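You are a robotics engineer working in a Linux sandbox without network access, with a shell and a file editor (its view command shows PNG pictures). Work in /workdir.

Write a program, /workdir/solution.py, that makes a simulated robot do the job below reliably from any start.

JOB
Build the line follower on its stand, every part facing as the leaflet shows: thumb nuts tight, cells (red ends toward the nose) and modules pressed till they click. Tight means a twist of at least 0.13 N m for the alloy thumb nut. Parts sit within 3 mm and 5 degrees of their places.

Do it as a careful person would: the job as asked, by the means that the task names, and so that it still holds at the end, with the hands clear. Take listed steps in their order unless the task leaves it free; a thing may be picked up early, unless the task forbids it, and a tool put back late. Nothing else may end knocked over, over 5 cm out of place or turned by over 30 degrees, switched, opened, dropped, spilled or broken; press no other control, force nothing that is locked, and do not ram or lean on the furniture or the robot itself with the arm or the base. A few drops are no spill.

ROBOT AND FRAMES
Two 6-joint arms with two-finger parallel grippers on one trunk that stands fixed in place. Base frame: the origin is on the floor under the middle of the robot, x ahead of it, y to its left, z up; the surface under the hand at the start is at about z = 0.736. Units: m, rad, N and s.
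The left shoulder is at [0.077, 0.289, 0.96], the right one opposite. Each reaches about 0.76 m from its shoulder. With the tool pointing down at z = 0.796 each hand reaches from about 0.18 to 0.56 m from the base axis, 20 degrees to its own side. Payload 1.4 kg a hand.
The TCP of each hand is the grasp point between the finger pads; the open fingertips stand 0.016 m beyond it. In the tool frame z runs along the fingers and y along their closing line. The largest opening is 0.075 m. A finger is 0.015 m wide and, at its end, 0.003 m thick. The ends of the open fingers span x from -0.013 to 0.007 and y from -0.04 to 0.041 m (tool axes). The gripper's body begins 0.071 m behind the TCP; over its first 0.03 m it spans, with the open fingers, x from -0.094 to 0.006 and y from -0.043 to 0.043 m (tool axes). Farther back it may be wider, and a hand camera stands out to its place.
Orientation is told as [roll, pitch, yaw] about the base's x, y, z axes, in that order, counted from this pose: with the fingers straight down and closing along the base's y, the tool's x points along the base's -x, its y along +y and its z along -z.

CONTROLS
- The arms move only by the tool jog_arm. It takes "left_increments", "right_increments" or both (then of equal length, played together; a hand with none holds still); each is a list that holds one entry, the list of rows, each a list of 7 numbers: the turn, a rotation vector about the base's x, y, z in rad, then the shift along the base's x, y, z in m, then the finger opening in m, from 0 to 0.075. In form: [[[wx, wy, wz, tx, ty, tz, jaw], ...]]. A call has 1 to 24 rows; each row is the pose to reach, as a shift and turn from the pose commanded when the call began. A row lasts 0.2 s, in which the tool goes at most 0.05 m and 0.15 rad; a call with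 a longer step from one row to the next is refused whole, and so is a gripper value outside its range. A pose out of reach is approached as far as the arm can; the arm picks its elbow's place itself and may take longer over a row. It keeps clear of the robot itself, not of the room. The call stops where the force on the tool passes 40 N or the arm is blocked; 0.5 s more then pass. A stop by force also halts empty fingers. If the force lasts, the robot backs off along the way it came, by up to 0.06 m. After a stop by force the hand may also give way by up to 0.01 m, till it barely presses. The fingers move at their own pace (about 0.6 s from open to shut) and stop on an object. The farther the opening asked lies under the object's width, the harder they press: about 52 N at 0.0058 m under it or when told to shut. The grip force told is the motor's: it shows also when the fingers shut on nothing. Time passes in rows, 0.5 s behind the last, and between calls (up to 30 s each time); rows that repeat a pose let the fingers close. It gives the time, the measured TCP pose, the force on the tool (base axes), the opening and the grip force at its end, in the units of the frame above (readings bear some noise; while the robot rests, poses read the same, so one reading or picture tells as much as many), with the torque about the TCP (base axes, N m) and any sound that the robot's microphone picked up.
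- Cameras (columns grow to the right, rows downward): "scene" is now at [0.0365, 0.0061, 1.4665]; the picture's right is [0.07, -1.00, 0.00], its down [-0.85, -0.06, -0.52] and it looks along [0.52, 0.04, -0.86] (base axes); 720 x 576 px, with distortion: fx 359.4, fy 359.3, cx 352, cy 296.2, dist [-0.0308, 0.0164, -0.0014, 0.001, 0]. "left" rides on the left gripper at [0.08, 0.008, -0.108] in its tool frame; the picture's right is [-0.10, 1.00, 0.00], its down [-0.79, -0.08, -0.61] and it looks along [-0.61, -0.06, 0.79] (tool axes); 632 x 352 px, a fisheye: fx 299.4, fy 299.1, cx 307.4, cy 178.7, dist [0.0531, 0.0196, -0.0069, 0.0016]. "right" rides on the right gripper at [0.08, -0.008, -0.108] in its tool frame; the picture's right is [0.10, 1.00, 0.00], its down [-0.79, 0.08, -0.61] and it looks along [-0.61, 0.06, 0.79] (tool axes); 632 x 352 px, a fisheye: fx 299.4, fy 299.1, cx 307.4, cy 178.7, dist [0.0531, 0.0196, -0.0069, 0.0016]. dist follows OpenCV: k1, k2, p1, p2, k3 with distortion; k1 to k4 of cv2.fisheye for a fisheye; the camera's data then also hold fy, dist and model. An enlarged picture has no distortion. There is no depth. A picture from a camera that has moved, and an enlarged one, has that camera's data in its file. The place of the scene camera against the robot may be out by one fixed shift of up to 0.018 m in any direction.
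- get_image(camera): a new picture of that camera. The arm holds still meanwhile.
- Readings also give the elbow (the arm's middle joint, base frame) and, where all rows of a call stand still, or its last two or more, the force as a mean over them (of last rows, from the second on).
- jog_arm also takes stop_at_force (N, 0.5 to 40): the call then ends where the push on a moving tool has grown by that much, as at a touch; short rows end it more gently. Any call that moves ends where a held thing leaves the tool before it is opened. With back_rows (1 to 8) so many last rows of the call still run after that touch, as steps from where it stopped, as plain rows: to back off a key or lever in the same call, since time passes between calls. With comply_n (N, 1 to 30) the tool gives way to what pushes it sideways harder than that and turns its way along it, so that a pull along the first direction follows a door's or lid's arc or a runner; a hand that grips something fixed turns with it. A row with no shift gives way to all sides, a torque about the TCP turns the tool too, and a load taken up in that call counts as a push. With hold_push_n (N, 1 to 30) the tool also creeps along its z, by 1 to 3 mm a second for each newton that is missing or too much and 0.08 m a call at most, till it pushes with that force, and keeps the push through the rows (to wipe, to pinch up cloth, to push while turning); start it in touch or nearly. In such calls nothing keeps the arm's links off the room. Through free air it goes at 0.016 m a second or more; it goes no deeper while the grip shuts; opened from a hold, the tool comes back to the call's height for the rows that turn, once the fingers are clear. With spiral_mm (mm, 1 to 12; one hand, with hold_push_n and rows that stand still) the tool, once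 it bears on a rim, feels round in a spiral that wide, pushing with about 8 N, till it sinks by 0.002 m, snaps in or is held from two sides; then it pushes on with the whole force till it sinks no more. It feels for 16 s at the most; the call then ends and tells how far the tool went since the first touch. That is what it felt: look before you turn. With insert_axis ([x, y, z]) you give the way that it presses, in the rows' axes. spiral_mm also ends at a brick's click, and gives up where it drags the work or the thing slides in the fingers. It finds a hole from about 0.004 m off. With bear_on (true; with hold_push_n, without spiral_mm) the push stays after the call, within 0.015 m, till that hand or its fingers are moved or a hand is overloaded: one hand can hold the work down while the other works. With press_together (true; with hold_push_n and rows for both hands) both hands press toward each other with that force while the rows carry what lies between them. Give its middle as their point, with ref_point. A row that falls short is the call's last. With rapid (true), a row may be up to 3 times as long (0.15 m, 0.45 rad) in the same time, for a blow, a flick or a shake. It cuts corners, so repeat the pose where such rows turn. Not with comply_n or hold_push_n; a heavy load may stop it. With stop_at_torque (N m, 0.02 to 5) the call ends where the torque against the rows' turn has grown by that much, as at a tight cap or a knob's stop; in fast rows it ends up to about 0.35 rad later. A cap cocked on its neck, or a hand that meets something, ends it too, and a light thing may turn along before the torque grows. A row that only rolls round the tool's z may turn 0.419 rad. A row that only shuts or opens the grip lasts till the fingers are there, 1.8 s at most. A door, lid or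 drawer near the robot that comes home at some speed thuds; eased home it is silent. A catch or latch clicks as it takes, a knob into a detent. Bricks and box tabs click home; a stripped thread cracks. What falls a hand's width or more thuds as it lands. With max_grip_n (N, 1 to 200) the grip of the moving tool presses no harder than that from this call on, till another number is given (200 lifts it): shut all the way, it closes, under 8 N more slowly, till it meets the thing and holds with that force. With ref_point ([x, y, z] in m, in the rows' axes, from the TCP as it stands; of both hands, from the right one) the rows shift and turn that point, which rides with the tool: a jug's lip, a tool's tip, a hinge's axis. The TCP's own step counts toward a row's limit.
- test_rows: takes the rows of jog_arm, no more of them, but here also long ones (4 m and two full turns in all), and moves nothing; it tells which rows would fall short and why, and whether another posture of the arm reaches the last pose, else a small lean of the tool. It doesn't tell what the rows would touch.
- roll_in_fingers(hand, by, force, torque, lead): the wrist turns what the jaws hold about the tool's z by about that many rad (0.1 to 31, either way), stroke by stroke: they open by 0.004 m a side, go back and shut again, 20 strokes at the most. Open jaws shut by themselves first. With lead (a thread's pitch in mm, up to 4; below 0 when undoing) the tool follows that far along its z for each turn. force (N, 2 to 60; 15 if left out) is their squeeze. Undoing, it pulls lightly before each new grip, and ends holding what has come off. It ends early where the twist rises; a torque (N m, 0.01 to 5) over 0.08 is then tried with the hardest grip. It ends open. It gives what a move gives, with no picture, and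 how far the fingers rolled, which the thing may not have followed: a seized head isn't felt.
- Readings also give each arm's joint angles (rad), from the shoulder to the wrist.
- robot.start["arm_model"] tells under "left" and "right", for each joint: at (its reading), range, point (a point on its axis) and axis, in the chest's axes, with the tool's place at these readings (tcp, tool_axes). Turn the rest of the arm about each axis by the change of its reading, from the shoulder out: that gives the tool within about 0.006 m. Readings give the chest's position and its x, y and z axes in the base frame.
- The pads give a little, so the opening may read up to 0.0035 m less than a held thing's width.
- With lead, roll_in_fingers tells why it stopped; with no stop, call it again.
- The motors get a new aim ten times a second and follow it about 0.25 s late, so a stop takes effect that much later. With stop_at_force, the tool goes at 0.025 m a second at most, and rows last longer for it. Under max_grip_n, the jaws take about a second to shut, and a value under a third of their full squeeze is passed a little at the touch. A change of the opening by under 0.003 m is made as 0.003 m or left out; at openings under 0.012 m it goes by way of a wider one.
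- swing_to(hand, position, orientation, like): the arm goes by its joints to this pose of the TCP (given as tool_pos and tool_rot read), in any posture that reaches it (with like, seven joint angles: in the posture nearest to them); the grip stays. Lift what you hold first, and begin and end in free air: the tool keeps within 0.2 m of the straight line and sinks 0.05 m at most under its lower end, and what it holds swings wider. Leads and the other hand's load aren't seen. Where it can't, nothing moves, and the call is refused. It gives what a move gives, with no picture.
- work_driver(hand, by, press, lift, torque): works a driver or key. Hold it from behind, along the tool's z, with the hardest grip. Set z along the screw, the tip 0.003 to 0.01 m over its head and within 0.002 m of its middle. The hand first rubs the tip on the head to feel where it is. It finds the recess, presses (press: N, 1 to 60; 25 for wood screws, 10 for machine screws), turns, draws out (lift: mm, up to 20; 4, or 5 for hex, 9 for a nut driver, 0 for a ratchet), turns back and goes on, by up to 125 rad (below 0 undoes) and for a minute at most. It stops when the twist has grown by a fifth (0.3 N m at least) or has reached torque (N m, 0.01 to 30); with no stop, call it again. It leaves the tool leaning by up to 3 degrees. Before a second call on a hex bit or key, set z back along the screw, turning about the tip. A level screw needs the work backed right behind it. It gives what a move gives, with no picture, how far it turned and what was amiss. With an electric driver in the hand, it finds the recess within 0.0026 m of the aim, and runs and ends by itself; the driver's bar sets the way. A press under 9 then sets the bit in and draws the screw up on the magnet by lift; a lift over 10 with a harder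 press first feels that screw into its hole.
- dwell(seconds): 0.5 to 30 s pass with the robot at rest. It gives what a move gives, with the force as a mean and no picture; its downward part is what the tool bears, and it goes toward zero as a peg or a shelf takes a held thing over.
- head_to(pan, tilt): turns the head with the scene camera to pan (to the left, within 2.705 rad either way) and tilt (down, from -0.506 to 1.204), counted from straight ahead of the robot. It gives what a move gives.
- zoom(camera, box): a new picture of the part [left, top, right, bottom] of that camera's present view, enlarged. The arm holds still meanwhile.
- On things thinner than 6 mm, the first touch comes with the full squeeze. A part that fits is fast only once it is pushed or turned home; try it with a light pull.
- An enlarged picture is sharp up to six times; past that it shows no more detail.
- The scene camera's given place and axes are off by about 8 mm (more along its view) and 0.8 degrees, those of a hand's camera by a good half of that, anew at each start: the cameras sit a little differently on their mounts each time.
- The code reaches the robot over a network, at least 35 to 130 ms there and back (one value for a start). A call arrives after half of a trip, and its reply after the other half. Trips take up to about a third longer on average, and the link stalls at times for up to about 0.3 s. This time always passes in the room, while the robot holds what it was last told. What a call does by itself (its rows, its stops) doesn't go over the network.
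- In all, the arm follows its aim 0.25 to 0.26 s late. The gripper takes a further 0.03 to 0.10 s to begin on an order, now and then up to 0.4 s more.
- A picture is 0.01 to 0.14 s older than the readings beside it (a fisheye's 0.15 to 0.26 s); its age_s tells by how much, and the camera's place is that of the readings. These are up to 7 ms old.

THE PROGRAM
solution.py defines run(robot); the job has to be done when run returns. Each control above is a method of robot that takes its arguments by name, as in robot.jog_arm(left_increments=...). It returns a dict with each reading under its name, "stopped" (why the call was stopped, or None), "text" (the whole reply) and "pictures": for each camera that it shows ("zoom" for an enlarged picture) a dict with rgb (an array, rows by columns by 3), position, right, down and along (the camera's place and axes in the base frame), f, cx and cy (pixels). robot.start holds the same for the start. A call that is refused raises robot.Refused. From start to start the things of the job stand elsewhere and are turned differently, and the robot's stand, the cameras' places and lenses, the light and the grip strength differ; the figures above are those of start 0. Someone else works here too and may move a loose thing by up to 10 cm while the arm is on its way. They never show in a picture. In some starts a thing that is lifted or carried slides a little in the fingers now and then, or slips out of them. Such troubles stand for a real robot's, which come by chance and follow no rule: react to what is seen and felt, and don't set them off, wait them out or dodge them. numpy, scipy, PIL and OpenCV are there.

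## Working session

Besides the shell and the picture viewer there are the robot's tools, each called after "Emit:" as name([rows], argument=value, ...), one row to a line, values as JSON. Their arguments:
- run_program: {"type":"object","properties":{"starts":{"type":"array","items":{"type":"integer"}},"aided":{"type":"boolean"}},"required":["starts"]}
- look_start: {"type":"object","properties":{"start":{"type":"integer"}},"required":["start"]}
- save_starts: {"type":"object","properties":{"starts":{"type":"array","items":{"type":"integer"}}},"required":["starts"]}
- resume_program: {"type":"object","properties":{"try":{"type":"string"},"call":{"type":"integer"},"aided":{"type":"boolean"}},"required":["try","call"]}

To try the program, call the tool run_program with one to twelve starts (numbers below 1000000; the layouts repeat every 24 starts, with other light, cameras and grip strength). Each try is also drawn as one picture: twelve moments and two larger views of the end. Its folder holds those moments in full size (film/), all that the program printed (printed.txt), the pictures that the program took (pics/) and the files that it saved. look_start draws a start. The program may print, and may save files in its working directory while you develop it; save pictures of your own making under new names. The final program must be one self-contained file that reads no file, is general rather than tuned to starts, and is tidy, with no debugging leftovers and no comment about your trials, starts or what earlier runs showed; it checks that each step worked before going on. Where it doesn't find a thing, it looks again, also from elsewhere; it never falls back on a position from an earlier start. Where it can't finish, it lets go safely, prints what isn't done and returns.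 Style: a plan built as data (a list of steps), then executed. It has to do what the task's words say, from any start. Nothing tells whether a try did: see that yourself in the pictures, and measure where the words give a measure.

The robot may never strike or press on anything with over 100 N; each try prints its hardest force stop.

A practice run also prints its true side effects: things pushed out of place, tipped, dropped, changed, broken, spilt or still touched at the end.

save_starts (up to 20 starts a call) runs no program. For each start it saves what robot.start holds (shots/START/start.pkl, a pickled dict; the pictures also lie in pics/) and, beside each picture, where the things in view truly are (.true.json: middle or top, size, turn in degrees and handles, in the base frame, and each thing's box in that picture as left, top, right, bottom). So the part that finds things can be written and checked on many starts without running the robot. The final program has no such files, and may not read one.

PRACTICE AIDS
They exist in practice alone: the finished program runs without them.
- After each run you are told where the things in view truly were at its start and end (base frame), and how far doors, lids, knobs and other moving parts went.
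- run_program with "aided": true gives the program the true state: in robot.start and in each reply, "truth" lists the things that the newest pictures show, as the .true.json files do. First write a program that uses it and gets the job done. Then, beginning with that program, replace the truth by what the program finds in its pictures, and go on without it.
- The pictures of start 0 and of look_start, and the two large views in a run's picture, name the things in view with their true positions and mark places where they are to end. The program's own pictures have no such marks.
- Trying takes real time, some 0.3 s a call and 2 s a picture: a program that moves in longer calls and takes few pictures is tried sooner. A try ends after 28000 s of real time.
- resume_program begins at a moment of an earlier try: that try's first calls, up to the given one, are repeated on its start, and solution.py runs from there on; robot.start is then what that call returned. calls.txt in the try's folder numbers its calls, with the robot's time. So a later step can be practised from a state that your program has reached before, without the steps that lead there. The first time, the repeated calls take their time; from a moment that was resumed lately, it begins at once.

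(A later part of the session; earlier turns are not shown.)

```bash
cd /workdir/dev; cat src/d_vision.py src/e_arm.py
```

```text
# ----------------------------------------------------------------------------
# Fitting solids to pictures
# ----------------------------------------------------------------------------

TONE_MIX = np.array([[1 / 3, 1 / 3, 1 / 3], [1.1, -1.1, 0], [0.45, 0.45, -0.9]], np.float32)


def tones(light, level):
    """Log brightness and two hues: steps in these do not depend on the light's strength or cast."""
    return 0.5 * np.log(light.astype(np.float32) + np.float32(0.3 * level) ** 2) @ TONE_MIX.T


class View:
    """A distortion-free picture, with its camera's pose in the frame of the board."""

    def __init__(self, picture, pose):
        self.rgb = np.ascontiguousarray(picture["rgb"])
        self.f = float(picture["f"])
        self.centre = np.array([picture["cx"], picture["cy"]], float) - 0.5
        self.size = np.array(self.rgb.shape[1::-1])
        self.pose = pose
        self.level = float(self.rgb.mean()) + 5
        self._smooth = {}

    def smooth(self, sigma):
        """The blurred picture in linear light."""
        if sigma not in self._smooth:
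            self._smooth[sigma] = cv2.GaussianBlur(self.rgb.astype(np.float32) ** 2, (0, 0), sigma)
        return self._smooth[sigma]

    def pixels(self, local):
        return self.f * local[..., :2] / np.maximum(local[..., 2:], 1e-4) + self.centre

    def project(self, points):
        return self.pixels(apply(inverse(self.pose), points))

    def rays(self, pixels):
        return np.c_[(pixels - self.centre) / self.f, np.ones(len(pixels))]

    def on_level(self, pixels, height):
        """Where the rays through these pixels meet a level plane."""
        rays = self.rays(np.atleast_2d(pixels)) @ self.pose[:3, :3].T
        reach = (height - self.pose[2, 3]) / np.minimum(rays[:, 2], -1e-3)
        return self.pose[:3, 3] + rays * reach[:, None]

    def inside(self, pixels, border=0):
        return np.all((pixels >= border) & (pixels <= self.size - 1 - border), axis=-1)


def trace(view, bodies, pixels):
    """Depth, expected colour and index of the nearest of the (solid, pose) bodies at these pixels."""
    rays = view.rays(pixels)
    depth = np.full(len(rays), 9.0)
    colour = np.tile(np.array(COLOURS["table"], float), (len(rays), 1))
    rise, shiny, owner = np.ones(len(rays)), np.zeros(len(rays), bool), np.full(len(rays), -1)
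    if not len(rays):
        return depth, colour, owner
    u, v = pixels.T.copy()
    for index, (solid, pose) in enumerate(bodies):
        to_camera = inverse(view.pose) @ pose
        local = apply(to_camera, solid.corners)
        starts = solid.corner_at[:-1]
        at = view.pixels(local)
        low, high = np.minimum.reduceat(at, starts), np.maximum.reduceat(at, starts)
        shown = (np.maximum.reduceat(local[:, 2], starts) > 0) & np.all(
            (high >= pixels.min(0)) & (low <= pixels.max(0)), axis=1)
        normals = solid.planes[:, :3] @ to_camera[:3, :3].T
        offsets = solid.planes[:, 3] + normals @ to_camera[:3, 3]
        upward = solid.planes[:, :3] @ pose[2, :3]
        for k in np.flatnonzero(shown):
            near = np.flatnonzero((u >= low[k, 0]) & (u <= high[k, 0]) & (v >= low[k, 1]) & (v <= high[k, 1]))
            if not len(near):
                continue
            faces = slice(solid.plane_at[k], solid.plane_at[k + 1])
            slope = normals[faces] @ rays[near].T + 1e-12
            reach = offsets[faces, None] / slope
            entries = np.where(slope < 0, reach, -np.inf)
            entry = entries.max(0)
            hit = (entry < np.where(slope > 0, reach, np.inf).min(0)) & (entry > 0) & (entry < depth[near])
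            face = entries[:, hit].argmax(0) + faces.start
            near = near[hit]
            depth[near], owner[near] = entry[hit], index
            colour[near], rise[near], shiny[near] = solid.face_colour[face], upward[face], solid.face_shiny[face]
    shade = 0.58 + 0.42 * np.clip(rise, -0.4, 1)
    mirror = shiny & (rise < 0.3)
    if mirror.any():
        spot = apply(view.pose, rays[mirror] * depth[mirror, None])
        on_board = over_board(spot)[:, None]
        colour[mirror] = np.where(on_board, COLOURS["wood"], COLOURS["table"])
        shade[mirror] = 0.72
    return depth, colour * shade[:, None], owner


@dataclass
class Outline:
    """Points on the edges that a camera should see, with the step of tone expected across each."""
    points: np.ndarray
    pixels: np.ndarray
    normals: np.ndarray
    steps: np.ndarray
    weights: np.ndarray
    body: np.ndarray
    ends: np.ndarray
    shares: np.ndarray


def outline(view, bodies, others, spacing):
    rows = []
    for index, (solid, pose) in enumerate(bodies):
        to_camera = inverse(view.pose) @ pose
        local = apply(to_camera, solid.corners)
        front = solid.planes[:, :3] @ inverse(to_camera)[:3, 3] > solid.planes[:, 3]
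        a, b, left, right, soft = solid.edges.T
        keep = np.where(soft, front[left] != front[right], front[left] | front[right])
        a, b = a[keep], b[keep]
        start, along = local[a], local[b] - local[a]
        first, last = np.zeros(len(a)), np.ones(len(a))
        lo, hi = -view.centre / view.f, (view.size - view.centre) / view.f
        for bound in ([1, 0, -lo[0]], [-1, 0, hi[0]], [0, 1, -lo[1]], [0, -1, hi[1]]):
            value, slope = start @ bound, along @ bound + 1e-15
            first = np.where(slope > 0, np.maximum(first, -value / slope), first)
            last = np.where(slope < 0, np.minimum(last, -value / slope), last)
        line = view.pixels(start + last[:, None] * along) - view.pixels(start + first[:, None] * along)
        length = np.linalg.norm(line, axis=1) * (last > first)
        count = np.where(length > 0.25 * spacing, np.ceil(length / spacing), 0).astype(int)
        edge = np.repeat(np.arange(len(a)), count)
        place = (np.arange(len(edge)) - (np.cumsum(count) - count)[edge] + 0.5) / count[edge]
        share = first[edge] + place * (last - first)[edge]
        rows.append(np.c_[start[edge] + share[:, None] * along[edge],
                          line[edge, ::-1] * [-1, 1] / length[edge, None],
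                          length[edge] / count[edge] / spacing, np.full(len(edge), index),
                          a[edge], b[edge], share])
    rows = np.vstack(rows)
    pixels, normals, z = view.pixels(rows[:, :3]), rows[:, 3:5], rows[:, 2]
    probes = np.vstack([pixels + offset * normals for offset in (-1.0, 1.0, -3.5, 3.5)])
    depth, colour, owner = (x.reshape(4, len(rows), *x.shape[1:]) for x in trace(view, bodies + others, probes))
    slack = 0.4 * MM + 6 * z / view.f
    own = (np.abs(depth[:2] - z) < slack) & (owner[:2] == rows[:, 6])
    tone = tones(colour ** 2, 110)
    steps = tone[1] - tone[0]
    size = np.linalg.norm(steps, axis=1)
    rival = np.maximum(*(np.sum(beside * steps, axis=1) for beside in (tone[0] - tone[2], tone[3] - tone[1])))
    keep = (own.any(0) & np.all(depth[:2] > z - slack, axis=0) & view.inside(pixels, 4)
            & (size > 0.1) & (rival < 0.8 * size ** 2))
    weights = (rows[:, 5] * np.clip(size / 0.5, 0.3, 1))[keep]
    rows, steps = rows[keep], steps[keep]
    return Outline(apply(view.pose, rows[:, :3]), pixels[keep], normals[keep], steps, weights,
                   rows[:, 6].astype(int), rows[:, 7:9].astype(int), rows[:, 9])


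def edges_near(view, line, reach):
    """For each outline point the best few edges across it: their offsets (px) and their likeness."""
    stride = max(1, int(reach // 7))
    offsets = np.arange(-int(reach / stride) - 2, int(reach / stride) + 3) * float(stride)
    image = view.smooth(0.8 * stride)
    across = line.pixels[:, None] + offsets[None, :, None] * line.normals[:, None]
    along = 1.5 * stride * line.normals[:, None, ::-1] * [1, -1]
    profile = sum(cv2.remap(image, (across + k * along).astype(np.float32), None, cv2.INTER_LINEAR,
                            borderMode=cv2.BORDER_REPLICATE) for k in (-1, 0, 1)) / 3
    slope = profile[:, 2:] - profile[:, :-2]
    level = 2 * (profile[:, 2:-2] + np.float32(0.3 * view.level) ** 2)
    size = np.linalg.norm(line.steps, axis=1)[:, None]
    toward = ((line.steps / size) @ TONE_MIX).astype(np.float32)[:, None] / level
    left, mid, right = (np.sum(part * toward, axis=2) for part in (slope[:, :-2], slope[:, 1:-1], slope[:, 2:]))
    against = np.sqrt(np.maximum(np.sum(((slope[:, 1:-1] / level) @ TONE_MIX.T) ** 2, axis=2) - mid ** 2, 0))
    likeness = np.clip((mid - 0.5 * against - 0.015) / (0.05 + 0.25 * np.minimum(size, 1)), 0, 1)
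    likeness *= (mid >= left) & (mid > right)
    places = offsets[2:-2] + stride * 0.5 * (left - right) / np.minimum(left - 2 * mid + right, -1e-9)
    best = np.argsort(-likeness * (1 + 0.05 * mid), axis=1)[:, :4]
    return np.clip(np.take_along_axis(places, best, 1), -99, 99), np.take_along_axis(likeness, best, 1)


def sensitivity(view, points, normals, pivot):
    """How outline points move along their normals (px) with a twist of their body about a pivot."""
    local = apply(inverse(view.pose), points)
    gradient = np.c_[normals, -np.sum(normals * local[:, :2], axis=1) / local[:, 2]] * (view.f / local[:, 2:])
    gradient = gradient @ view.pose[:3, :3].T
    return np.c_[np.cross(points - pivot, gradient), gradient]


def pick_edges(offsets, likeness, travelled, width):
    misses = offsets - travelled[:, None]
    worth = likeness / (1 + (misses / width) ** 2) ** 2
    best = worth.argmax(1)[:, None]
    return np.take_along_axis(misses, best, 1)[:, 0], np.take_along_axis(worth, best, 1)[:, 0]


@dataclass
class Fit:
    motion: np.ndarray
    certainty: np.ndarray
    match: float
    support: float


def fit_edges(views, bodies, others, pivot, prior, reaches=(12, 5, 3), start=None, spacing=6):
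    """The rigid motion of the bodies that lays their edges on those of the pictures.

    The prior is the inverse covariance of that motion as a twist about the pivot.
    """
    total = np.eye(4) if start is None else start
    result = Fit(total, prior, 0.0, 0.0)
    for reach in reaches:
        placed = [(solid, total @ pose) for solid, pose in bodies]
        seen = []
        for view in views:
            line = outline(view, placed, others, spacing * (1.5 if reach > 8 else 1))
            if len(line.points):
                seen.append((view, line, *edges_near(view, line, reach), apply(inverse(total), line.points)))
        if not seen:
            break
        for width in np.geomspace(0.7 * reach, max(0.2 * reach, 0.9), 5):
            normal, pull, found, expected = prior.copy(), -prior @ twist_of(total, pivot), 0.0, 0.0
            here = apply(total, pivot)
            for view, line, offsets, likeness, original in seen:
                points = apply(total, original)
                travelled = np.sum((view.project(points) - line.pixels) * line.normals, axis=1)
                misses, worth = pick_edges(offsets, likeness, travelled, width)
                rows = sensitivity(view, points, line.normals, here)
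                weights = line.weights * worth / max(width, 1.0) ** 2
                normal += rows.T @ (rows * weights[:, None])
                pull += rows.T @ (weights * misses)
                found += line.weights @ np.minimum(1.5 * pick_edges(offsets, likeness, travelled, 2.5)[1], 1)
                expected += line.weights.sum()
            total = motion(np.linalg.solve(normal, pull), here) @ total
            result = Fit(total, normal, found / expected, found)
    return result


def slopes(image):
    """Softly clipped gradients of a picture of tones, six channels."""
    both = np.dstack([cv2.Sobel(image, cv2.CV_32F, 1, 0), cv2.Sobel(image, cv2.CV_32F, 0, 1)]) / 4
    return both / (np.sqrt(np.sum(both ** 2, axis=2, keepdims=True)) + 0.12)


def search_shift(view, bodies, others, reach, rolls=(0.0,), scale=4, count=1):
    """The best few turns of the scene about the camera that lay an outline on the picture."""
    line = outline(view, bodies, others, 1.5 * scale)
    if not len(line.points):
        return []
    small = cv2.resize(view.smooth(0.4 * scale), None, fx=1 / scale, fy=1 / scale, interpolation=cv2.INTER_AREA)
    margin = int(reach / scale) + 1
    field_ = np.pad(slopes(tones(small, view.level)), ((margin + 20,) * 2, (margin + 20,) * 2, (0, 0)))
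    middle = np.average(line.pixels, axis=0, weights=line.weights)
    steps = line.steps * (line.weights / np.linalg.norm(line.steps, axis=1))[:, None]
    found = []
    for roll in rolls:
        spin = rot_z(roll)[:2, :2]
        at = np.round(((line.pixels - middle) @ spin.T + middle + 0.5) / scale - 0.5).astype(int)
        at = np.clip(at, -20, np.array(small.shape[1::-1]) + 19)
        normals = line.normals @ spin.T
        low, size = at.min(0), np.ptp(at, axis=0) + 1
        stencil = np.zeros((size[1], size[0], 6), np.float32)
        np.add.at(stencil, (at[:, 1] - low[1], at[:, 0] - low[0]), np.c_[steps * normals[:, :1], steps * normals[:, 1:]])
        window = field_[low[1] + 20:low[1] + 20 + size[1] + 2 * margin, low[0] + 20:low[0] + 20 + size[0] + 2 * margin]
        score = sum(cv2.matchTemplate(np.ascontiguousarray(window[..., k:k + 3]),
                                      np.ascontiguousarray(stencil[..., k:k + 3]), cv2.TM_CCORR) for k in (0, 3))
        peaks = np.argwhere(score == cv2.dilate(score, np.ones((5, 5))))
        for row, column in peaks[np.argsort(-score[tuple(peaks.T)])[:count]]:
            old, new = view.rays(np.array([middle, middle + scale * (np.array([column, row]) - margin)]))
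            turn = frame(rot_between(old, new) @ rot(unit(old) * roll))
            found.append((score[row, column] / line.weights.sum(), view.pose @ turn @ inverse(view.pose)))
    return sorted(found, key=lambda item: -item[0])[:count]


# ----------------------------------------------------------------------------
# An arm: its kinematics, its calibration from pictures and its moves
# ----------------------------------------------------------------------------

TOOL_DOWN = np.diag([-1.0, 1, -1])
LINKS = np.array([[0, 0, 0], [20, 0, 0], [0, 0, 264], [245, 0, 60], [74, 0, 0], [0, 0, 0]]) * MM
JOINT_AXES, JOINT_SIGNS = (2, 1, 1, 1, 2, 0), (1, 1, 1, 1, -1, 1)
WRIST_TO_TOOL = frame(rot_y(np.pi / 2), (0.1663, 0, -0.044))
JOINT_LOW = np.array([-1.6, -1.5, -1.05, -1.5, -1.5, -2.03])
JOINT_HIGH = np.array([1.6, 2.0, 1.4, 1.5, 1.5, 2.03])
LINK_MASSES = np.array([0.15, 1.14, 0.69, 0.46, 0.37, 0.9])
LINK_MIDDLES = np.array([[0, 0, 0], [0, 0, 130], [125, 0, 55], [50, 0, 0], [10, 0, 0], [70, 0, -20]]) * MM
MOTOR_STIFFNESS = np.array([80.0, 80, 80, 10, 10, 10])
IDLE_FRICTION = np.array([4.5, 6, 5, 8, 10, 10]) * 1e-3
LOAD_FRICTION = 0.13
SAG = np.array([0, 0.04, 0.07, 0.07, 0, 0])
AIM_SCATTER = np.array([1.5, 2.5, 4.0, 3.0, 2.2, 1.8]) * 1e-3
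GEAR_PLAY = np.array([2.7, 0, 0, 0, 0.7, 0.9]) * 1e-3
OPEN = 0.075


class Trouble(Exception):
    """A step did not go as planned."""


def link_frames(q):
    """The frames of the six links for joint angles (..., 6), from the arm's foot."""
    frames = [np.eye(4)]
    for k in range(6):
        frames.append(frames[-1] @ frame(rot_axis(JOINT_AXES[k], JOINT_SIGNS[k] * q[..., k]), LINKS[k]))
    return np.stack(frames[1:], axis=-3)


def forward(q):
    return link_frames(q)[..., 5, :, :] @ WRIST_TO_TOOL


def backward(T):
    """Joint angles for tool poses (..., 4, 4); the elbow is held straight where a pose is too far."""
    wrist = T @ inverse(WRIST_TO_TOOL)
    x, y, z = np.moveaxis(wrist[..., :3, 3], -1, 0)
    swing = np.arctan2(y, x)
    hand = rot_z(-swing) @ wrist[..., :3, :3]
    lean = -np.arcsin(np.clip(hand[..., 1, 0], -1, 1))
    pitch = np.arctan2(-hand[..., 2, 0], hand[..., 0, 0])
    rest = rot_z(lean) @ rot_y(-pitch) @ hand
    out, up = np.hypot(x, y) - LINKS[1, 0] - LINKS[4, 0] * np.cos(pitch), z + LINKS[4, 0] * np.sin(pitch)
    upper, fore = LINKS[2, 2], norm(LINKS[3])
    bend = np.arccos(np.clip((out ** 2 + up ** 2 - upper ** 2 - fore ** 2) / (2 * upper * fore), -1, 1))
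    shoulder = np.arctan2(out, up) - np.arctan2(fore * np.sin(bend), upper + fore * np.cos(bend))
    elbow = bend - np.arctan2(LINKS[3, 0], LINKS[3, 2])
    return np.stack([swing, shoulder, elbow, pitch - shoulder - elbow, lean,
                     np.arctan2(rest[..., 2, 1], rest[..., 1, 1])], axis=-1)


def joint_lines(q):
    frames = link_frames(q)
    axes = np.stack([JOINT_SIGNS[k] * frames[..., k, :3, JOINT_AXES[k]] for k in range(6)], axis=-2)
    return frames, axes, frames[..., :3, 3]


def jacobian(q, point):
    """The twist about a point of the hand (rows) for a turn of each joint (columns)."""
    _, axes, origins = joint_lines(q)
    return np.swapaxes(np.concatenate([axes, np.cross(axes, point[..., None, :] - origins)], axis=-1), -1, -2)


def gravity_torques(q):
    frames, axes, origins = joint_lines(q)
    middles = (frames[..., :3, :3] @ LINK_MIDDLES[:, :, None])[..., 0] + origins
    carried = np.cumsum(LINK_MASSES[::-1])[::-1, None]
    moments = np.flip(np.cumsum(np.flip(middles * LINK_MASSES[:, None], -2), axis=-2), -2) - carried * origins
    return np.sum(np.cross(moments, [0, 0, -9.81]) * axes, axis=-1)


def read_pose(reply, hand):
    turn = Rotation.from_euler("xyz", reply[hand + "_tool_rot"]).as_matrix()
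    return frame(turn @ TOOL_DOWN, reply[hand + "_tool_pos"])


def camera_pose(picture):
    left, _, right = np.linalg.svd(np.c_[picture["right"], picture["down"], picture["along"]])
    return frame(left @ right, picture["position"])


class Calibration:
    """Where a hand truly is, in the board's frame, at given motor readings.

    The unknowns are the pose of the arm's foot, offsets of the joints, their give under
    gravity and the seat of the tool. What the newest picture adds is trusted near where it was taken.
    """

    SPREAD = np.r_[0.01, 0.01, 0.03, 0.02, 0.02, 0.02, 0.02, 0.05, 0.07, 0.1, 0.04, 0.05,
                   1e-4, 0.002, 0.004, 0.015, 0.015, 0.01, 0.01, 0.01, 0.01, 0.0015, 0.0015, 0.0015]
    UNEXPLAINED = np.r_[0.002, 0.002, 0.002, 0.0008, 0.0008, 0.0006]

    def __init__(self, foot):
        self.first_foot = foot
        self.sightings = []
        self.covariance = np.diag(self.SPREAD ** 2)
        self.latest = (np.zeros(6), np.zeros(6))
        self.adopt(np.zeros(24))

    def adopt(self, values):
        self.values = values
        self.foot = moved(self.first_foot, values[:6])
        self.seat = moved(np.eye(4), values[18:])

    def slack(self, q):
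        return self.values[6:12] + self.values[12:18] * gravity_torques(q)

    def modelled(self, q):
        return self.foot @ forward(q + self.slack(q)) @ self.seat

    def local(self, q):
        where, residual = self.latest
        return residual * np.exp(-np.sum((q - where) ** 2) / 0.4 ** 2)

    def pose(self, q):
        return moved(self.modelled(q), self.local(q))

    def rough_joints(self, T):
        true = backward(inverse(self.foot) @ T @ inverse(self.seat))
        return true - self.slack(true - self.values[6:12])

    def joints(self, T):
        q = self.rough_joints(T)
        for _ in range(2):
            true = backward(inverse(self.foot) @ moved(T, -self.local(q)) @ inverse(self.seat))
            q = true - self.slack(q)
        return q

    def jacobian(self, q, point):
        J = jacobian(q + self.slack(q), apply(inverse(self.foot), point))
        return np.kron(np.eye(2), self.foot[:3, :3]) @ J

    def slopes(self, q):
        """The twist of the tool for a change of each unknown."""
        T = self.modelled(q)
        J = self.jacobian(q, T[:3, 3])
        return np.c_[carry_twist(self.foot[:3, 3], T[:3, 3]), J, J * gravity_torques(q), np.kron(np.eye(2), T[:3, :3])]

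    def doubt(self, q):
        """The covariance of the tool's pose."""
        slopes = self.slopes(q)
        return slopes @ self.covariance @ slopes.T + np.diag(self.UNEXPLAINED ** 2)

    def learn(self, q, pose, covariance):
        self.sightings = [s for s in self.sightings if norm(s[0] - q) > 0.08][-39:]
        self.sightings.append((q, pose, np.linalg.inv(covariance + np.diag(self.UNEXPLAINED ** 2))))
        for _ in range(3 if len(self.sightings) < 4 else 1):
            normal, pull = np.diag(self.SPREAD ** -2), -self.values / self.SPREAD ** 2
            for where, seen, weight in self.sightings:
                slopes, miss = self.slopes(where), difference(seen, self.modelled(where))
                weight = weight / max(1.0, miss @ weight @ miss / 25) ** (len(self.sightings) > 5)
                normal += slopes.T @ weight @ slopes
                pull += slopes.T @ weight @ miss
            self.covariance = np.linalg.inv(normal)
            self.adopt(self.values + self.covariance @ pull)
        self.latest = (q, difference(pose, self.modelled(q)))


class Arm:
    """Moves are planned in joint angles; each joint's aim leads it by its friction and its play."""

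    def __init__(self, robot, hand, board):
        self.robot, self.hand = robot, hand
        self.side = 1 if hand == "left" else -1
        self.stand = shift(0.06, 0.3 * self.side, 0.96)
        self.calibration = Calibration(inverse(board) @ self.stand)
        self.trim = np.zeros((2, 6))
        self.jaw = OPEN
        self.q = self.aim = self.motors = backward(inverse(self.stand) @ read_pose(robot.start, hand))
        self.take(robot.start)

    def take_pose(self, reading):
        """The links follow the motors once the play of the gears is used up."""
        self.motors = backward(inverse(self.stand) @ reading)
        self.q = np.clip(self.q, self.motors - GEAR_PLAY, self.motors + GEAR_PLAY)

    def take(self, reply):
        """Take in the readings of a reply."""
        self.take_pose(read_pose(reply, self.hand))
        self.reply, self.rested = reply, False
        self.gap = reply[self.hand + "_finger_gap"]
        self.force = self.calibration.foot[:3, :3] @ reply[self.hand + "_ft_force"]

    @property
    def pose(self):
        return self.calibration.pose(self.q)

    def joints(self, T):
        return self.calibration.joints(T)

    def aim_for(self, q, direction):
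        """The aims that bring the joints to these angles from a direction, or let them rest there."""
        torque = gravity_torques(q) / MOTOR_STIFFNESS
        lead = GEAR_PLAY + IDLE_FRICTION + LOAD_FRICTION * np.abs(torque)
        return q + direction * (lead + np.where(direction > 0, self.trim[0], self.trim[1])) - SAG * torque

    def learn_friction(self, meant, direction, gain):
        short = gain * np.clip((meant - self.q) * direction, -0.008, 0.008)
        self.trim = np.clip(self.trim + short * np.array([direction > 0, direction < 0]), -0.012, 0.02)

    def send(self, aims, jaws=None, **options):
        """Play joint aims, one a row, with more rows put in where a step is too long."""
        jaws = [self.jaw] * len(aims) if jaws is None else jaws
        limit = np.array([0.14, 0.046]) * (3 if options.get("rapid") else 1)
        rows, last = [], self.aim
        for aim, jaw in zip(aims, jaws):
            count = 1
            while True:
                steps = np.linspace(last, aim, count + 1)
                poses = forward(steps)
                if np.all(np.linalg.norm(difference(poses[1:], poses[:-1]).reshape(-1, 2, 3), axis=2) < limit):
                    break
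                count += 1
            rows += [(step, jaw) for step in steps[1:]]
            last = aim
        for first in range(0, len(rows), 24):
            batch = rows[first:first + 24]
            start = forward(self.aim)
            increments = [[*difference(forward(aim), start).tolist(), float(jaw)] for aim, jaw in batch]
            reply = self.robot.jog_arm(**{self.hand + "_increments": [increments]}, **options)
            self.take(reply)
            self.aim, self.jaw = batch[-1]
            if "out of reach" in reply["text"]:
                reply["stopped"] = reply["stopped"] or "out of reach"
            if reply["stopped"]:
                self.aim = self.motors
                break
        return reply

    def aims_along(self, start, path):
        directions = np.clip(np.diff(np.vstack([start, path]), axis=0) / 1e-3, -1, 1)
        return self.aim_for(np.array(path), directions), directions

    def follow(self, path, **options):
        """Lead the joints through a path of joint angles, one a row, and learn their friction."""
        start = self.q
        aims, directions = self.aims_along(start, path)
        reply = self.send([*aims, aims[-1]], **options)
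        if not reply["stopped"]:
            steady = (np.abs(directions[-2:].mean(0)) == 1) & (np.abs(path[-1] - start) > 0.005)
            slow = len(path) > 2 and np.abs(path[-1] - path[-3]).max() < 0.04
            self.learn_friction(path[-1], directions[-1] * steady * slow, 0.3)
        return reply

    def line(self, T, step=0.02):
        """Joint angles along the straight way to a pose."""
        start = self.pose
        twist = difference(T, start)
        count = int(max(norm(twist[3:]) / step, norm(twist[:3]) / 0.12)) + 1
        return [self.joints(between(start, T, (k + 1) / count)) for k in range(count)]

    def nudge(self, miss, point, tolerance):
        """Make up a small twist about a point with those joints that do it most surely."""
        J = self.calibration.jacobian(self.q, point) / tolerance[:, None]
        best = (np.inf, np.zeros(6))
        for chosen in itertools.product((0, 1), repeat=6):
            used = J * chosen
            turn = np.linalg.solve(used.T @ used + np.eye(6) / 0.05 ** 2, used.T @ (miss / tolerance))
            cost = np.sum((used @ turn - miss / tolerance) ** 2) + 0.25 * np.sum((used * AIM_SCATTER) ** 2)
            best = min(best, (cost, turn), key=lambda item: item[0])
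        meant, direction = self.q + best[1], np.sign(best[1])
        reply = self.send([self.aim_for(meant - 0.3 * direction * AIM_SCATTER, direction)] * 2)
        self.learn_friction(meant - 0.3 * direction * AIM_SCATTER, direction, 0.4)
        return reply

    def settle(self, T, point, tolerance, tries=3):
        for _ in range(tries):
            miss = twist_of(T @ inverse(self.pose), point)
            if np.all(np.abs(miss) < tolerance):
                break
            self.nudge(miss, point, tolerance)

    def loaded(self, q, point, wrench):
        """What is to be added to the aims so that the tool bears on a point with this torque and force."""
        return self.calibration.jacobian(q, point).T @ wrench / MOTOR_STIFFNESS

    def heading(self, twist, point):
        """The way in which each joint turns for a twist; joints that hardly turn count for less."""
        return np.clip(2 * np.linalg.solve(self.calibration.jacobian(self.q, point), twist), -1, 1)

    def grip(self, opening):
        """Move the fingers and let the joints rest."""
        return self.send([self.aim_for(self.q, np.zeros(6))] * 2, [opening] * 2)
```

```bash
cd /workdir/dev; cat src/f_eye.py src/g_room.py src/g_sight.py
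```

```text
# ----------------------------------------------------------------------------
# Finding the board, and a hand with its camera
# ----------------------------------------------------------------------------

BOARD_HEIGHT = 0.75
SETTLING = 0.4


def find_board(picture):
    """The pose of the board in the base frame, from a picture of the scene camera, and how well it fits."""
    camera = camera_pose(picture)
    ahead = frame(rot_z(-90 * DEG), (0.52, 0, BOARD_HEIGHT))
    view = View(picture, inverse(ahead) @ camera)
    bodies = [(BENCH, np.eye(4)), (CHASSIS, np.eye(4))] + [(SOLIDS[kind], pose) for kind, pose in RESTS]
    pixels = view.project(np.mgrid[-0.5:0.5:45j, -0.2:0.38:26j, 0:0:1j].reshape(3, -1).T)
    depth, colour, owner = trace(view, bodies, pixels)
    points = apply(view.pose, view.rays(pixels) * depth[:, None])[owner >= 0]
    emphasis = np.array([0.35, 1, 1], np.float32)
    expected = tones(colour[owner >= 0] ** 2, 110) * emphasis
    expected -= expected.mean(0)
    image = tones(view.smooth(view.f / 200), view.level) * emphasis
    guesses = []
    for yaw in np.arange(-30, 31, 2.5) * DEG:
        places = np.mgrid[-0.3:0.3:41j, -0.15:0.15:21j, 0:0:1j].reshape(3, -1).T
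        at = view.project(points @ rot_z(yaw).T + places[:, None]).astype(np.float32)
        shown = view.inside(at)[..., None]
        seen = cv2.remap(image, at, None, cv2.INTER_NEAREST)
        seen = (seen - np.sum(seen * shown, axis=1, keepdims=True) / (shown.sum(1, keepdims=True) + 1)) * shown
        score = np.sum(seen * expected, axis=(1, 2)) / np.sqrt(np.sum(seen ** 2, axis=(1, 2)) + 1e-6)
        guesses.append((score.max(), frame(rot_z(yaw), places[score.argmax()])))
    prior = stiffness(np.array([1, 1, 5]) * DEG, 0.02)
    fits = []
    for _, guess in sorted(guesses, key=lambda item: -item[0])[:3]:
        fit = fit_edges([view], [(solid, guess @ pose) for solid, pose in bodies], [], guess[:3, 3], prior,
                        (0.03 * view.f, 0.015 * view.f, 5, 3))
        fits.append((fit.match, ahead @ fit.motion @ guess))
    match, board = max(fits, key=lambda item: item[0])
    return frame(rot_z(np.arctan2(board[1, 0], board[0, 0])), (*board[:2, 3], BOARD_HEIGHT)), match


def fit_fingers(view, opening, prior):
    """Correct the pose of a view, given in the tool's frame, by the fingers that it shows."""
    fingers, scale, fits = gripper(opening), view.f / 500, []
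    for nearer in (0, 7, -7, 14, -14):
        start = shift(*(-nearer * MM * view.pose[:3, 2]))
        for _, turn in search_shift(view, [(fingers, start)], [], 50 * scale, count=2):
            fits.append(fit_edges([view], [(fingers, np.eye(4))], [], view.pose[:3, 3], prior,
                                  (24 * scale, 16 * scale, 8 * scale, 4, 3), turn @ start, spacing=4))
        if max(fit.match for fit in fits) > 0.75:
            break
    return max(fits, key=lambda fit: fit.match)


class Hand(Arm):
    """An arm with its camera and with what it holds."""

    def __init__(self, robot, hand, board):
        super().__init__(robot, hand, board)
        lens = robot.start["pictures"][hand]
        self.focal = np.array([[lens["f"], 0, lens["cx"]], [0, lens["fy"], lens["cy"]], [0, 0, 1]])
        self.distortion = np.array(lens["dist"], float)
        self.frame_size = np.array(lens["rgb"].shape[1::-1])
        self.told_mount = inverse(read_pose(robot.start, hand)) @ camera_pose(lens)
        self.mount = self.told_mount
        self.held, self.hold, self.width = None, np.eye(4), 0.0

    @property
    def camera(self):
        return self.pose @ self.mount

    def picture(self, direction, half):
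        """An enlarged picture round a direction of the camera, with this tangent of half its angle."""
        middle = direction[:2] / max(direction[2], 0.02)
        ends = cv2.fisheye.distortPoints(np.array([[middle - (half, 0), middle, middle + (half, 0)]]),
                                         self.focal, self.distortion)[0]
        box = np.clip([[ends[0, 0], ends[1, 1] - 10], [ends[2, 0], ends[1, 1] + 10]],
                      [(0, 0), (40, 20)], self.frame_size - [(40, 20), (0, 0)])
        if not self.rested:
            time.sleep(SETTLING)
            self.rested = True
        picture = self.robot.zoom(camera=self.hand, box=box.ravel().tolist())["pictures"]["zoom"]
        self.take_pose(camera_pose(picture) @ inverse(self.told_mount))
        return picture

    def view(self, point, width):
        """A view of at least this width round a point."""
        direction = apply(inverse(self.camera), point)
        beyond = max(0.0, np.arctan2(abs(direction[1]), direction[2]) - 0.52)
        half = np.tan(min(beyond + np.arctan(width / 2 / norm(direction)), 0.92))
        return View(self.picture(direction, max(half, 0.2)), self.camera)

    def bodies(self, tool=None):
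        tool = self.pose if tool is None else tool
        return [(gripper(self.gap), tool)] + ([(self.held.solid, tool @ self.hold)] if self.held else [])

    def learn_mount(self):
        """Find where the camera sits on the hand from pictures of the fingers."""
        prior = stiffness(0.7 * DEG, 5 * MM)
        for opening, half in ((OPEN, 0.55), (0.02, 0.4)):
            if abs(self.gap - opening) > 0.002:
                self.grip(opening)
            picture = self.picture(apply(inverse(self.mount), np.array([0, 0, -0.008])), half)
            fit = fit_fingers(View(picture, self.mount), self.gap, prior)
            if fit.match < 0.55:
                raise Trouble(f"the {self.hand} camera does not show its fingers")
            self.mount, prior = inverse(fit.motion) @ self.mount, fit.certainty / 4

    def orient(self, view, landmarks, others):
        """Correct a view's pose, and the arm's calibration, by things whose places are known."""
        tool = self.pose
        pivot, others = tool[:3, 3], others + self.bodies()
        doubt = self.calibration.doubt(self.q)
        spread = np.sqrt(np.diag(doubt))
        reach = view.f * (norm(spread[:3]) + norm(spread[3:]) / view.pose[2, 3])
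        prior = np.linalg.inv(4 * doubt)

        def fitted(start, first):
            start = np.eye(4) if start is None else start
            return fit_edges([view], landmarks, [(solid, start @ pose) for solid, pose in others], pivot, prior,
                             (first, 0.45 * first, 4, 3)[int(first < 12):], start, spacing=8)

        fits = [fitted(None, np.clip(1.5 * reach, 10, 24))]
        if reach > 14 or fits[0].match < 0.55:
            rolls = np.linspace(-0.15, 0.15, 9) if reach > 0.05 * view.f else (-0.02, 0, 0.02)
            turns = search_shift(view, landmarks, others, np.clip(3 * reach, 40, 160), rolls, count=3)
            fits += [fitted(turn, 20) for _, turn in turns]
        fit = max(fits, key=lambda fit: fit.match)
        if fit.match > 0.45 and fit.support > 12:
            view.pose = inverse(fit.motion) @ view.pose
            others = others[:-len(self.bodies())] + self.bodies(view.pose @ inverse(self.mount))
            fit = fit_edges([view], landmarks, others, pivot, prior / 4, (3,), spacing=6)
            view.pose = inverse(fit.motion) @ view.pose
            self.calibration.learn(self.q, view.pose @ inverse(self.mount), 4 * np.linalg.inv(fit.certainty))
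        return fit
# ----------------------------------------------------------------------------
# Keeping clear: a map of heights, and the bulk of a hand and its arm
# ----------------------------------------------------------------------------

WALLS = Solid([block(0, 440, 1400, 120, -12, 1200, "white", edges=False),
               *[block(660 * side, 0, 100, 1200, -12, 1200, "white", edges=False) for side in SIDES]])
PLINTH = Solid([block(-100, 0, 500, 920, 0, 895, "black", edges=False)])


class Terrain:
    """The heights of bodies on a grid of one millimetre."""

    CORNER, CELLS = np.array([-0.7, -0.6]), np.array([1400, 1050])

    def __init__(self, bodies, ground=None):
        heights = np.full(self.CELLS, TABLE, np.float32) if ground is None else ground.widened(0).copy()
        for solid, pose in bodies:
            cells = (apply(pose, solid.corners)[:, :2] - self.CORNER) / MM
            normals = solid.planes[:, :3] @ pose[:3, :3].T + [0, 0, 1e-9]
            offsets = solid.planes[:, 3] + normals @ pose[:3, 3] + 0.3 * MM * np.hypot(*normals.T[:2])
            for k in range(len(solid.pieces)):
                own = cells[solid.corner_at[k]:solid.corner_at[k + 1]]
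                low, high = (np.clip(end, 0, self.CELLS).astype(int) for end in (own.min(0), own.max(0) + 2))
                x, y = np.ogrid[low[0]:high[0], low[1]:high[1]]
                x, y, top, bottom = x * MM + self.CORNER[0], y * MM + self.CORNER[1], np.inf, -np.inf
                for face in range(solid.plane_at[k], solid.plane_at[k + 1]):
                    level = (offsets[face] - normals[face, 0] * x - normals[face, 1] * y) / normals[face, 2]
                    if normals[face, 2] > 0:
                        top = np.minimum(top, level)
                    else:
                        bottom = np.maximum(bottom, level)
                patch = heights[low[0]:high[0], low[1]:high[1]]
                patch[:] = np.maximum(patch, np.where(top >= bottom, top, TABLE))
        self.maps = {0: heights}

    def widened(self, spread):
        """The map with every body grown sideways by so many millimetres."""
        if spread not in self.maps:
            shape = cv2.MORPH_ELLIPSE if 1 < spread < 8 else cv2.MORPH_RECT
            self.maps[spread] = cv2.dilate(self.maps[0], cv2.getStructuringElement(shape, (2 * spread + 1,) * 2))
        return self.maps[spread]

    def height(self, points, spread=0):
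        x, y = (np.clip((points[..., k] - self.CORNER[k]) / MM + 0.5, 0, self.CELLS[k] - 1).astype(int) for k in (0, 1))
        return self.widened(spread)[x, y]

    def clearance(self, points, spread=0):
        """How far the lowest of some points (..., n, 3) stays above the map."""
        return np.min(points[..., 2] - self.height(points, spread), axis=-1)


def finger_points(levels, across):
    """Points on the inner and the outer face of both fingers when they are shut."""
    sections = np.array(FINGER[::-1])
    points = []
    for z in levels:
        x0, x1, y0, y1 = (np.interp(z, sections[:, 0], sections[:, k]) for k in range(1, 5))
        points += [(x, side * max(y, 0.01), z) for x in np.linspace(x0, x1, across) for y in (y0, y1) for side in SIDES]
    return np.array(points) * MM


def skin(solid, spacing):
    """Points spread over the corners and the long edges of a solid's pieces."""
    points = []
    for piece in solid.pieces:
        first, second = np.split(piece.corners, 2)
        for start, end in ((first, second), (first, np.roll(first, 1, 0)), (second, np.roll(second, 1, 0))):
            count = int(np.linalg.norm(end - start, axis=1).max() / spacing) + 2
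            points.append(np.linspace(start, end, count).reshape(-1, 3))
    points = np.vstack(points)
    spread = points[np.unique(np.round(points / (0.7 * spacing)), axis=0, return_index=True)[1]]
    return np.vstack([solid.corners[ConvexHull(solid.corners).vertices], spread])


FINGERTIPS = finger_points((16, 14.7, 10.5, 6, 1, -5), 4)
FINGER_ROOTS = finger_points((-12, -20, -28, -38, -48, -56, -63), 5)
HAND_BODY = MM * np.array([(x, y, z) for x in np.linspace(-90, 6, 7) for y in np.linspace(-46, 46, 7) for z in (-69, -100)
                           if x in (-90, 6) or abs(y) == 46 or z == -69]
                          + [(x, y, z) for x, z in ((40, -100), (68, -103), (88, -94), (106, -118), (88, -140))
                             for y in (-24, -8, 8, 24)])
ARM_RADIUS = 40


def opened(points, opening):
    """Points of the fingers at one opening, or at each of several."""
    return points + np.multiply.outer(np.asarray(opening) / 2, np.sign(points) * [0, 1, 0])


def arm_spine(calibration, q):
    """The middles of balls that fill an arm from its elbow to its hand's motor."""
    frames = calibration.foot @ link_frames(q + calibration.values[6:12])
    joints = frames[..., :3, 3]
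    forearm = [apply(frames[..., 2, :, :], np.array([x, 0, 0.06])) for x in np.linspace(0, 0.245, 6)]
    hand = [apply(frames[..., 5, :, :], np.array([x, 0, 0])) for x in (0, 0.035)]
    return np.stack([joints[..., 2, :], *forearm, (joints[..., 3, :] + joints[..., 4, :]) / 2, *hand], axis=-2)


def strain(q, leeway=0.0):
    """How near joint angles come to their ends and the elbow to being straight: 0 is easy, 1 too much."""
    room = np.minimum(q - JOINT_LOW, JOINT_HIGH - q) - 0.06 + leeway * np.array([0.8, 0.8, 2, 0.8, 0.8, 0.8])
    return np.clip(1 - room / np.array([0.1, 0.1, 0.35, 0.15, 0.3, 0.12]), 0, 1).max(-1)
# ----------------------------------------------------------------------------
# Noticing things on the bench and telling what they are
# ----------------------------------------------------------------------------

MAIN_COLOURS = {"drive unit": "yellow", "clamp bar": "red", "deck": "white", "cell": "green", "buzzer": "orange",
                "driver": "red", "controller": "blue", "range sensor": "teal", "line sensor": "purple"}


def within_reach(points):
    """Whether places belong to that part of the bench where things may lie."""
    x, y = np.abs(points[..., 0]), points[..., 1]
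    return (x < 0.59) & (y > -0.35) & (y < np.where(x > 0.225, 0.29, 0.16))


class Novelty:
    """How a picture, at a coarser scale, differs from the known bodies in it."""

    def __init__(self, view, bodies, scale, window):
        self.view, self.scale = view, scale
        small = cv2.resize(view.smooth(0.3 * scale), None, fx=1 / scale, fy=1 / scale, interpolation=cv2.INTER_AREA)
        self.shape = small.shape[:2]
        self.pixels = (np.indices(self.shape)[::-1].transpose(1, 2, 0) + 0.5) * scale - 0.5
        depth, colour, owner = trace(view, bodies, self.pixels.reshape(-1, 2))
        self.points = apply(view.pose, view.rays(self.pixels.reshape(-1, 2)) * depth[:, None]).reshape(small.shape)
        self.depth, self.owner = depth.reshape(self.shape), owner.reshape(self.shape)
        self.expected = tones(colour ** 2, 110).reshape(small.shape)
        self.bare, change = np.zeros(self.shape, bool), tones(small, view.level) - self.expected
        lighting = np.zeros_like(change) + np.median(change[self.owner >= 0], axis=0)
        for level in (0, TABLE):
            flat = ((np.abs(self.points[..., 2] - level) < 0.1 * MM) & (self.owner == 0)).astype(np.uint8)
            inner = cv2.erode(flat, np.ones((3, 3))) > 0
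            if inner.sum() > 60:
                self.bare |= inner
                lighting[flat > 0] = self.background(change, inner, window)[flat > 0]
        self.change = change - lighting
        self.surprise = self.oddness(self.change)

    @staticmethod
    def oddness(change):
        """Shadows make a surface darker, and hardly change its hue."""
        light = change[..., 0] / np.where(change[..., 0] > 0, 0.06, 0.16)
        return np.sqrt(light ** 2 + np.sum(change[..., 1:] ** 2, axis=-1) / (0.035 + 0.1 * np.abs(change[..., 0])) ** 2)

    def background(self, change, mask, window):
        smooth = np.zeros_like(change) + np.median(change[mask], axis=0)
        for width, tolerance in ((2 * window, 6), (window, 3), (window, 2)):
            weight = (mask / (1 + (self.oddness(change - smooth) / tolerance) ** 4)).astype(np.float32)[..., None]
            blurred = cv2.GaussianBlur(np.dstack([(change - smooth) * weight, weight]), (0, 0), width)
            smooth += blurred[..., :3] / (blurred[..., 3:] + 0.02)
        return smooth

    def spots(self):
        """The middles of the patches on the bare bench that stand out, the plainest first."""
        odd = self.bare & (self.surprise > 2.2) & within_reach(self.points)
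        odd = cv2.morphologyEx(odd.astype(np.uint8), cv2.MORPH_CLOSE, np.ones((3, 3)))
        count, labels = cv2.connectedComponents(odd)
        area = (self.depth * self.scale / self.view.f / MM) ** 2
        found = []
        for label in range(1, count):
            patch = labels == label
            weight = np.sum(area[patch] * np.minimum(self.surprise[patch], 6))
            floor = self.points[patch].mean(0)
            if weight > 150 and patch.sum() > 3 and norm(floor - self.view.pose[:3, 3]) < 0.45:
                found.append((weight, self.view.on_level(self.pixels[patch].mean(0), floor[2] + 0.007)[0]))
        return sorted(found, key=lambda item: -item[0])

    def evidence(self, at, colours):
        """For places (rows, columns) of the picture, how much better some colours explain them than the bench does."""
        change = self.change[at]
        meant = tones(colours ** 2, 110) - self.expected[at]
        miss = (change - meant) / np.array([0.4, 0.14, 0.14])
        miss[..., 1:] /= 1 + 1.2 * np.linalg.norm(meant[..., 1:], axis=-1, keepdims=True)
        plain = np.where(self.bare[at], self.surprise[at], np.minimum(self.surprise[at] / 3, 2.5))
        return np.log((1 + np.minimum(plain, 8) ** 2 / 2) / (2 + np.minimum(np.sum(miss ** 2, axis=-1), 40)))

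    def score(self, solid, pose, reach=0):
        """The evidence for a body at the best of its shifts by some pixels, its area (mm2), and that shift."""
        at = (self.view.project(apply(pose, solid.corners)) + 0.5) / self.scale
        low, high = (np.clip(end, 0, self.shape[::-1]).astype(int) for end in (at.min(0), at.max(0) + 1))
        places = np.mgrid[low[1]:high[1], low[0]:high[0]].reshape(2, -1)
        depth, colour, owner = trace(self.view, [(solid, pose)], self.pixels[tuple(places)])
        shown = (owner == 0) & (depth < self.depth[tuple(places)] + 0.004)
        if not shown.any():
            return -np.inf, 0.0, np.zeros(2)
        steps = np.mgrid[-reach:reach + 1, -reach:reach + 1].reshape(2, -1, 1)
        at = np.clip(places[:, None, shown] + steps, 0, np.array(self.shape)[:, None, None] - 1)
        totals = self.evidence(tuple(at), colour[shown]).sum(1)
        area = (depth[shown].mean() * self.scale / self.view.f / MM) ** 2
        return area * totals.max(), area * shown.sum(), steps[::-1, totals.argmax(), 0] * self.scale


@cache
def outer_points(kind):
    return skin(SOLIDS[kind], 0.005)


def lying(kind, R, place, terrain):
    """The pose of a part, turned so, that rests on the terrain with its middle over a place."""
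    pose = frame(R, np.r_[place[:2], 0] - R @ SOLIDS[kind].middle)
    return shift(z=-terrain.clearance(apply(pose, outer_points(kind)))) @ pose


def on_sight_line(kind, R, view, pixel, terrain):
    """Likewise, with its middle seen at a pixel."""
    eye, points = view.pose[:3, 3], (outer_points(kind) - SOLIDS[kind].middle) @ R.T
    ray = (view.on_level(pixel, 0)[0] - eye) / -eye[2]
    low, high = TABLE, min(0.11, eye[2] - 0.02)
    for count in (25, 25):
        heights = np.linspace(high, low, count)
        free = terrain.clearance(points + (eye + np.outer(heights - eye[2], ray))[:, None]) > 0
        last = count - 1 - np.argmax(free[::-1])
        high, low = heights[last], heights[min(last + 1, count - 1)]
    return frame(R, eye + (high - eye[2]) * ray - R @ SOLIDS[kind].middle)


def likely_turns(kind, place, terrain):
    """The turns in which a part may lie at a place; at a step it may lean down it."""
    ring = rot_z(np.arange(16) * np.pi / 8)[:, :, 0]
    heights = terrain.height(place + ring * 0.8 * norm(SOLIDS[kind].high - SOLIDS[kind].middle))
    leans = [np.eye(3)]
    if np.ptp(heights) > 0.004:
        uphill = unit((heights - heights.mean()) @ ring + 1e-9)
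        leans += [rot(np.cross(uphill, UP) * angle * DEG) for angle in (13, 27, 40)]
    turns = []
    for R, _ in stances(kind):
        same = sum(norm(R @ S[:3, :3] @ R.T @ UP - UP) < 0.01 for S in SYMMETRIES[kind])
        turns += [lean @ rot_z(yaw) @ R for yaw in np.arange(0, 2 * np.pi / same - 0.01, 15 * DEG) for lean in leans]
    return turns


@dataclass
class Finding:
    kind: str
    pose: np.ndarray
    evidence: float
    area: float
    match: float

    @property
    def worth(self):
        return self.evidence * (0.3 + self.match) if self.evidence > 0 else self.evidence

    @property
    def sound(self):
        return self.match > 0.45 and self.evidence > 0.25 * self.area


def examine(novelty, others, kind, pose, terrain):
    """Fit a part that lies on the terrain to a picture, beginning at a guess of its pose."""
    solid, view = SOLIDS[kind], novelty.view
    per_mm = view.f * MM / norm(pose[:3, 3] - view.pose[:3, 3])
    for reaches in ((max(2.4 * per_mm, 9), 7), (6, 3)):
        flat = np.ptp(terrain.height(apply(pose, outer_points(kind)))) < MM
        downs = [(S[:3, :3] @ R[2]) for R, _ in stances(kind) for S in SYMMETRIES[kind]]
        level = flat and np.max(downs @ pose[2, :3]) > np.cos(6 * DEG)
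        prior = stiffness(np.array([0.15, 0.15, 8] if level else [5, 5, 8]) * DEG, np.array([3, 3, 0.15 if level else 0.4]) * MM)
        pose = on_sight_line(kind, pose[:3, :3], view, view.project(apply(pose, solid.middle)), terrain)
        fit = fit_edges([view], [(solid, pose)], others, apply(pose, solid.middle), prior, reaches, spacing=4)
        pose = fit.motion @ pose
    return Finding(kind, pose, *novelty.score(solid, pose)[:2], fit.match)


def strip_gap(view, pose, others):
    """How much lighter the middle of a buzzer's base looks than its corners, on its x faces and its y faces.

    The gap between its two strips shows on the y faces; a face that is not seen gives 0.
    """
    eye = apply(inverse(pose), view.pose[:3, 3]) - [0, 0, 0.004]
    tone = tones(view.smooth(1.2), view.level)[..., 0]
    contrasts = []
    for axis in (0, 1):
        points = np.zeros((3, 3, 4, 3))
        points[..., axis] = 6.5 * np.sign(eye[axis])
        points[..., 1 - axis] = np.add.outer([-5.4, 0, 5.4], [-0.4, 0, 0.4])[..., None]
        points[..., 2] = [1.2, 1.8, 2.4, 3]
        points = apply(pose, points.reshape(-1, 3) * MM)
        pixels = view.project(points)
        hidden = trace(view, others + [(SOLIDS["buzzer"], pose)], pixels)[0] < apply(inverse(view.pose), points)[:, 2] - 0.003
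        if abs(unit(eye)[axis]) < 0.4 or hidden.any() or not view.inside(pixels).all():
            contrasts.append(0.0)
        else:
            left, middle, right = cv2.remap(tone, pixels[None].astype(np.float32), None, cv2.INTER_LINEAR).reshape(3, -1).mean(1)
            contrasts.append(middle - min(left, right) + 1e-6)
    return contrasts


def identify(novelty, others, place, kinds, terrain):
    """What lies near a place in a close view: the findings, the best first."""
    view, guesses = novelty.view, []
    seen_at = np.linalg.norm(novelty.pixels - view.project(place), axis=2) * norm(place - view.pose[:3, 3]) / view.f
    for kind in kinds:
        solid = SOLIDS[kind]
        near = np.nonzero(seen_at < norm(solid.high - solid.middle) + 0.006)
        colours = np.array([COLOURS[piece.colour] for piece in solid.pieces], float)
        gains = novelty.evidence(near, np.vstack([colours, 0.6 * colours])[:, None]).max(0).clip(0)
        main = np.array(COLOURS[MAIN_COLOURS.get(kind, "steel")], float)
        if gains.sum() < 10 or kind in MAIN_COLOURS and novelty.evidence(near, 0.8 * main).clip(0).sum() < 0.1 * gains.sum():
            continue
        pixel = np.average(novelty.pixels[near], axis=0, weights=gains)
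        for R in likely_turns(kind, view.on_level(pixel, place[2])[0], terrain):
            pose = on_sight_line(kind, R, view, pixel, terrain)
            score, _, step = novelty.score(solid, pose, 2)
            guesses.append((score, kind, R, pixel + step))
    chosen = []
    for _, kind, R, pixel in sorted(guesses, key=lambda guess: -guess[0])[:40]:
        if len(chosen) < 8 and not any(kind == other[0] and norm(R - other[1]) < 0.45 for other in chosen):
            pixel = pixel + novelty.score(SOLIDS[kind], on_sight_line(kind, R, view, pixel, terrain), 3)[2]
            chosen.append((kind, R, on_sight_line(kind, R, view, pixel, terrain)))
    return sorted((examine(novelty, others, kind, pose, terrain) for kind, _, pose in chosen), key=lambda f: -f.worth)
```

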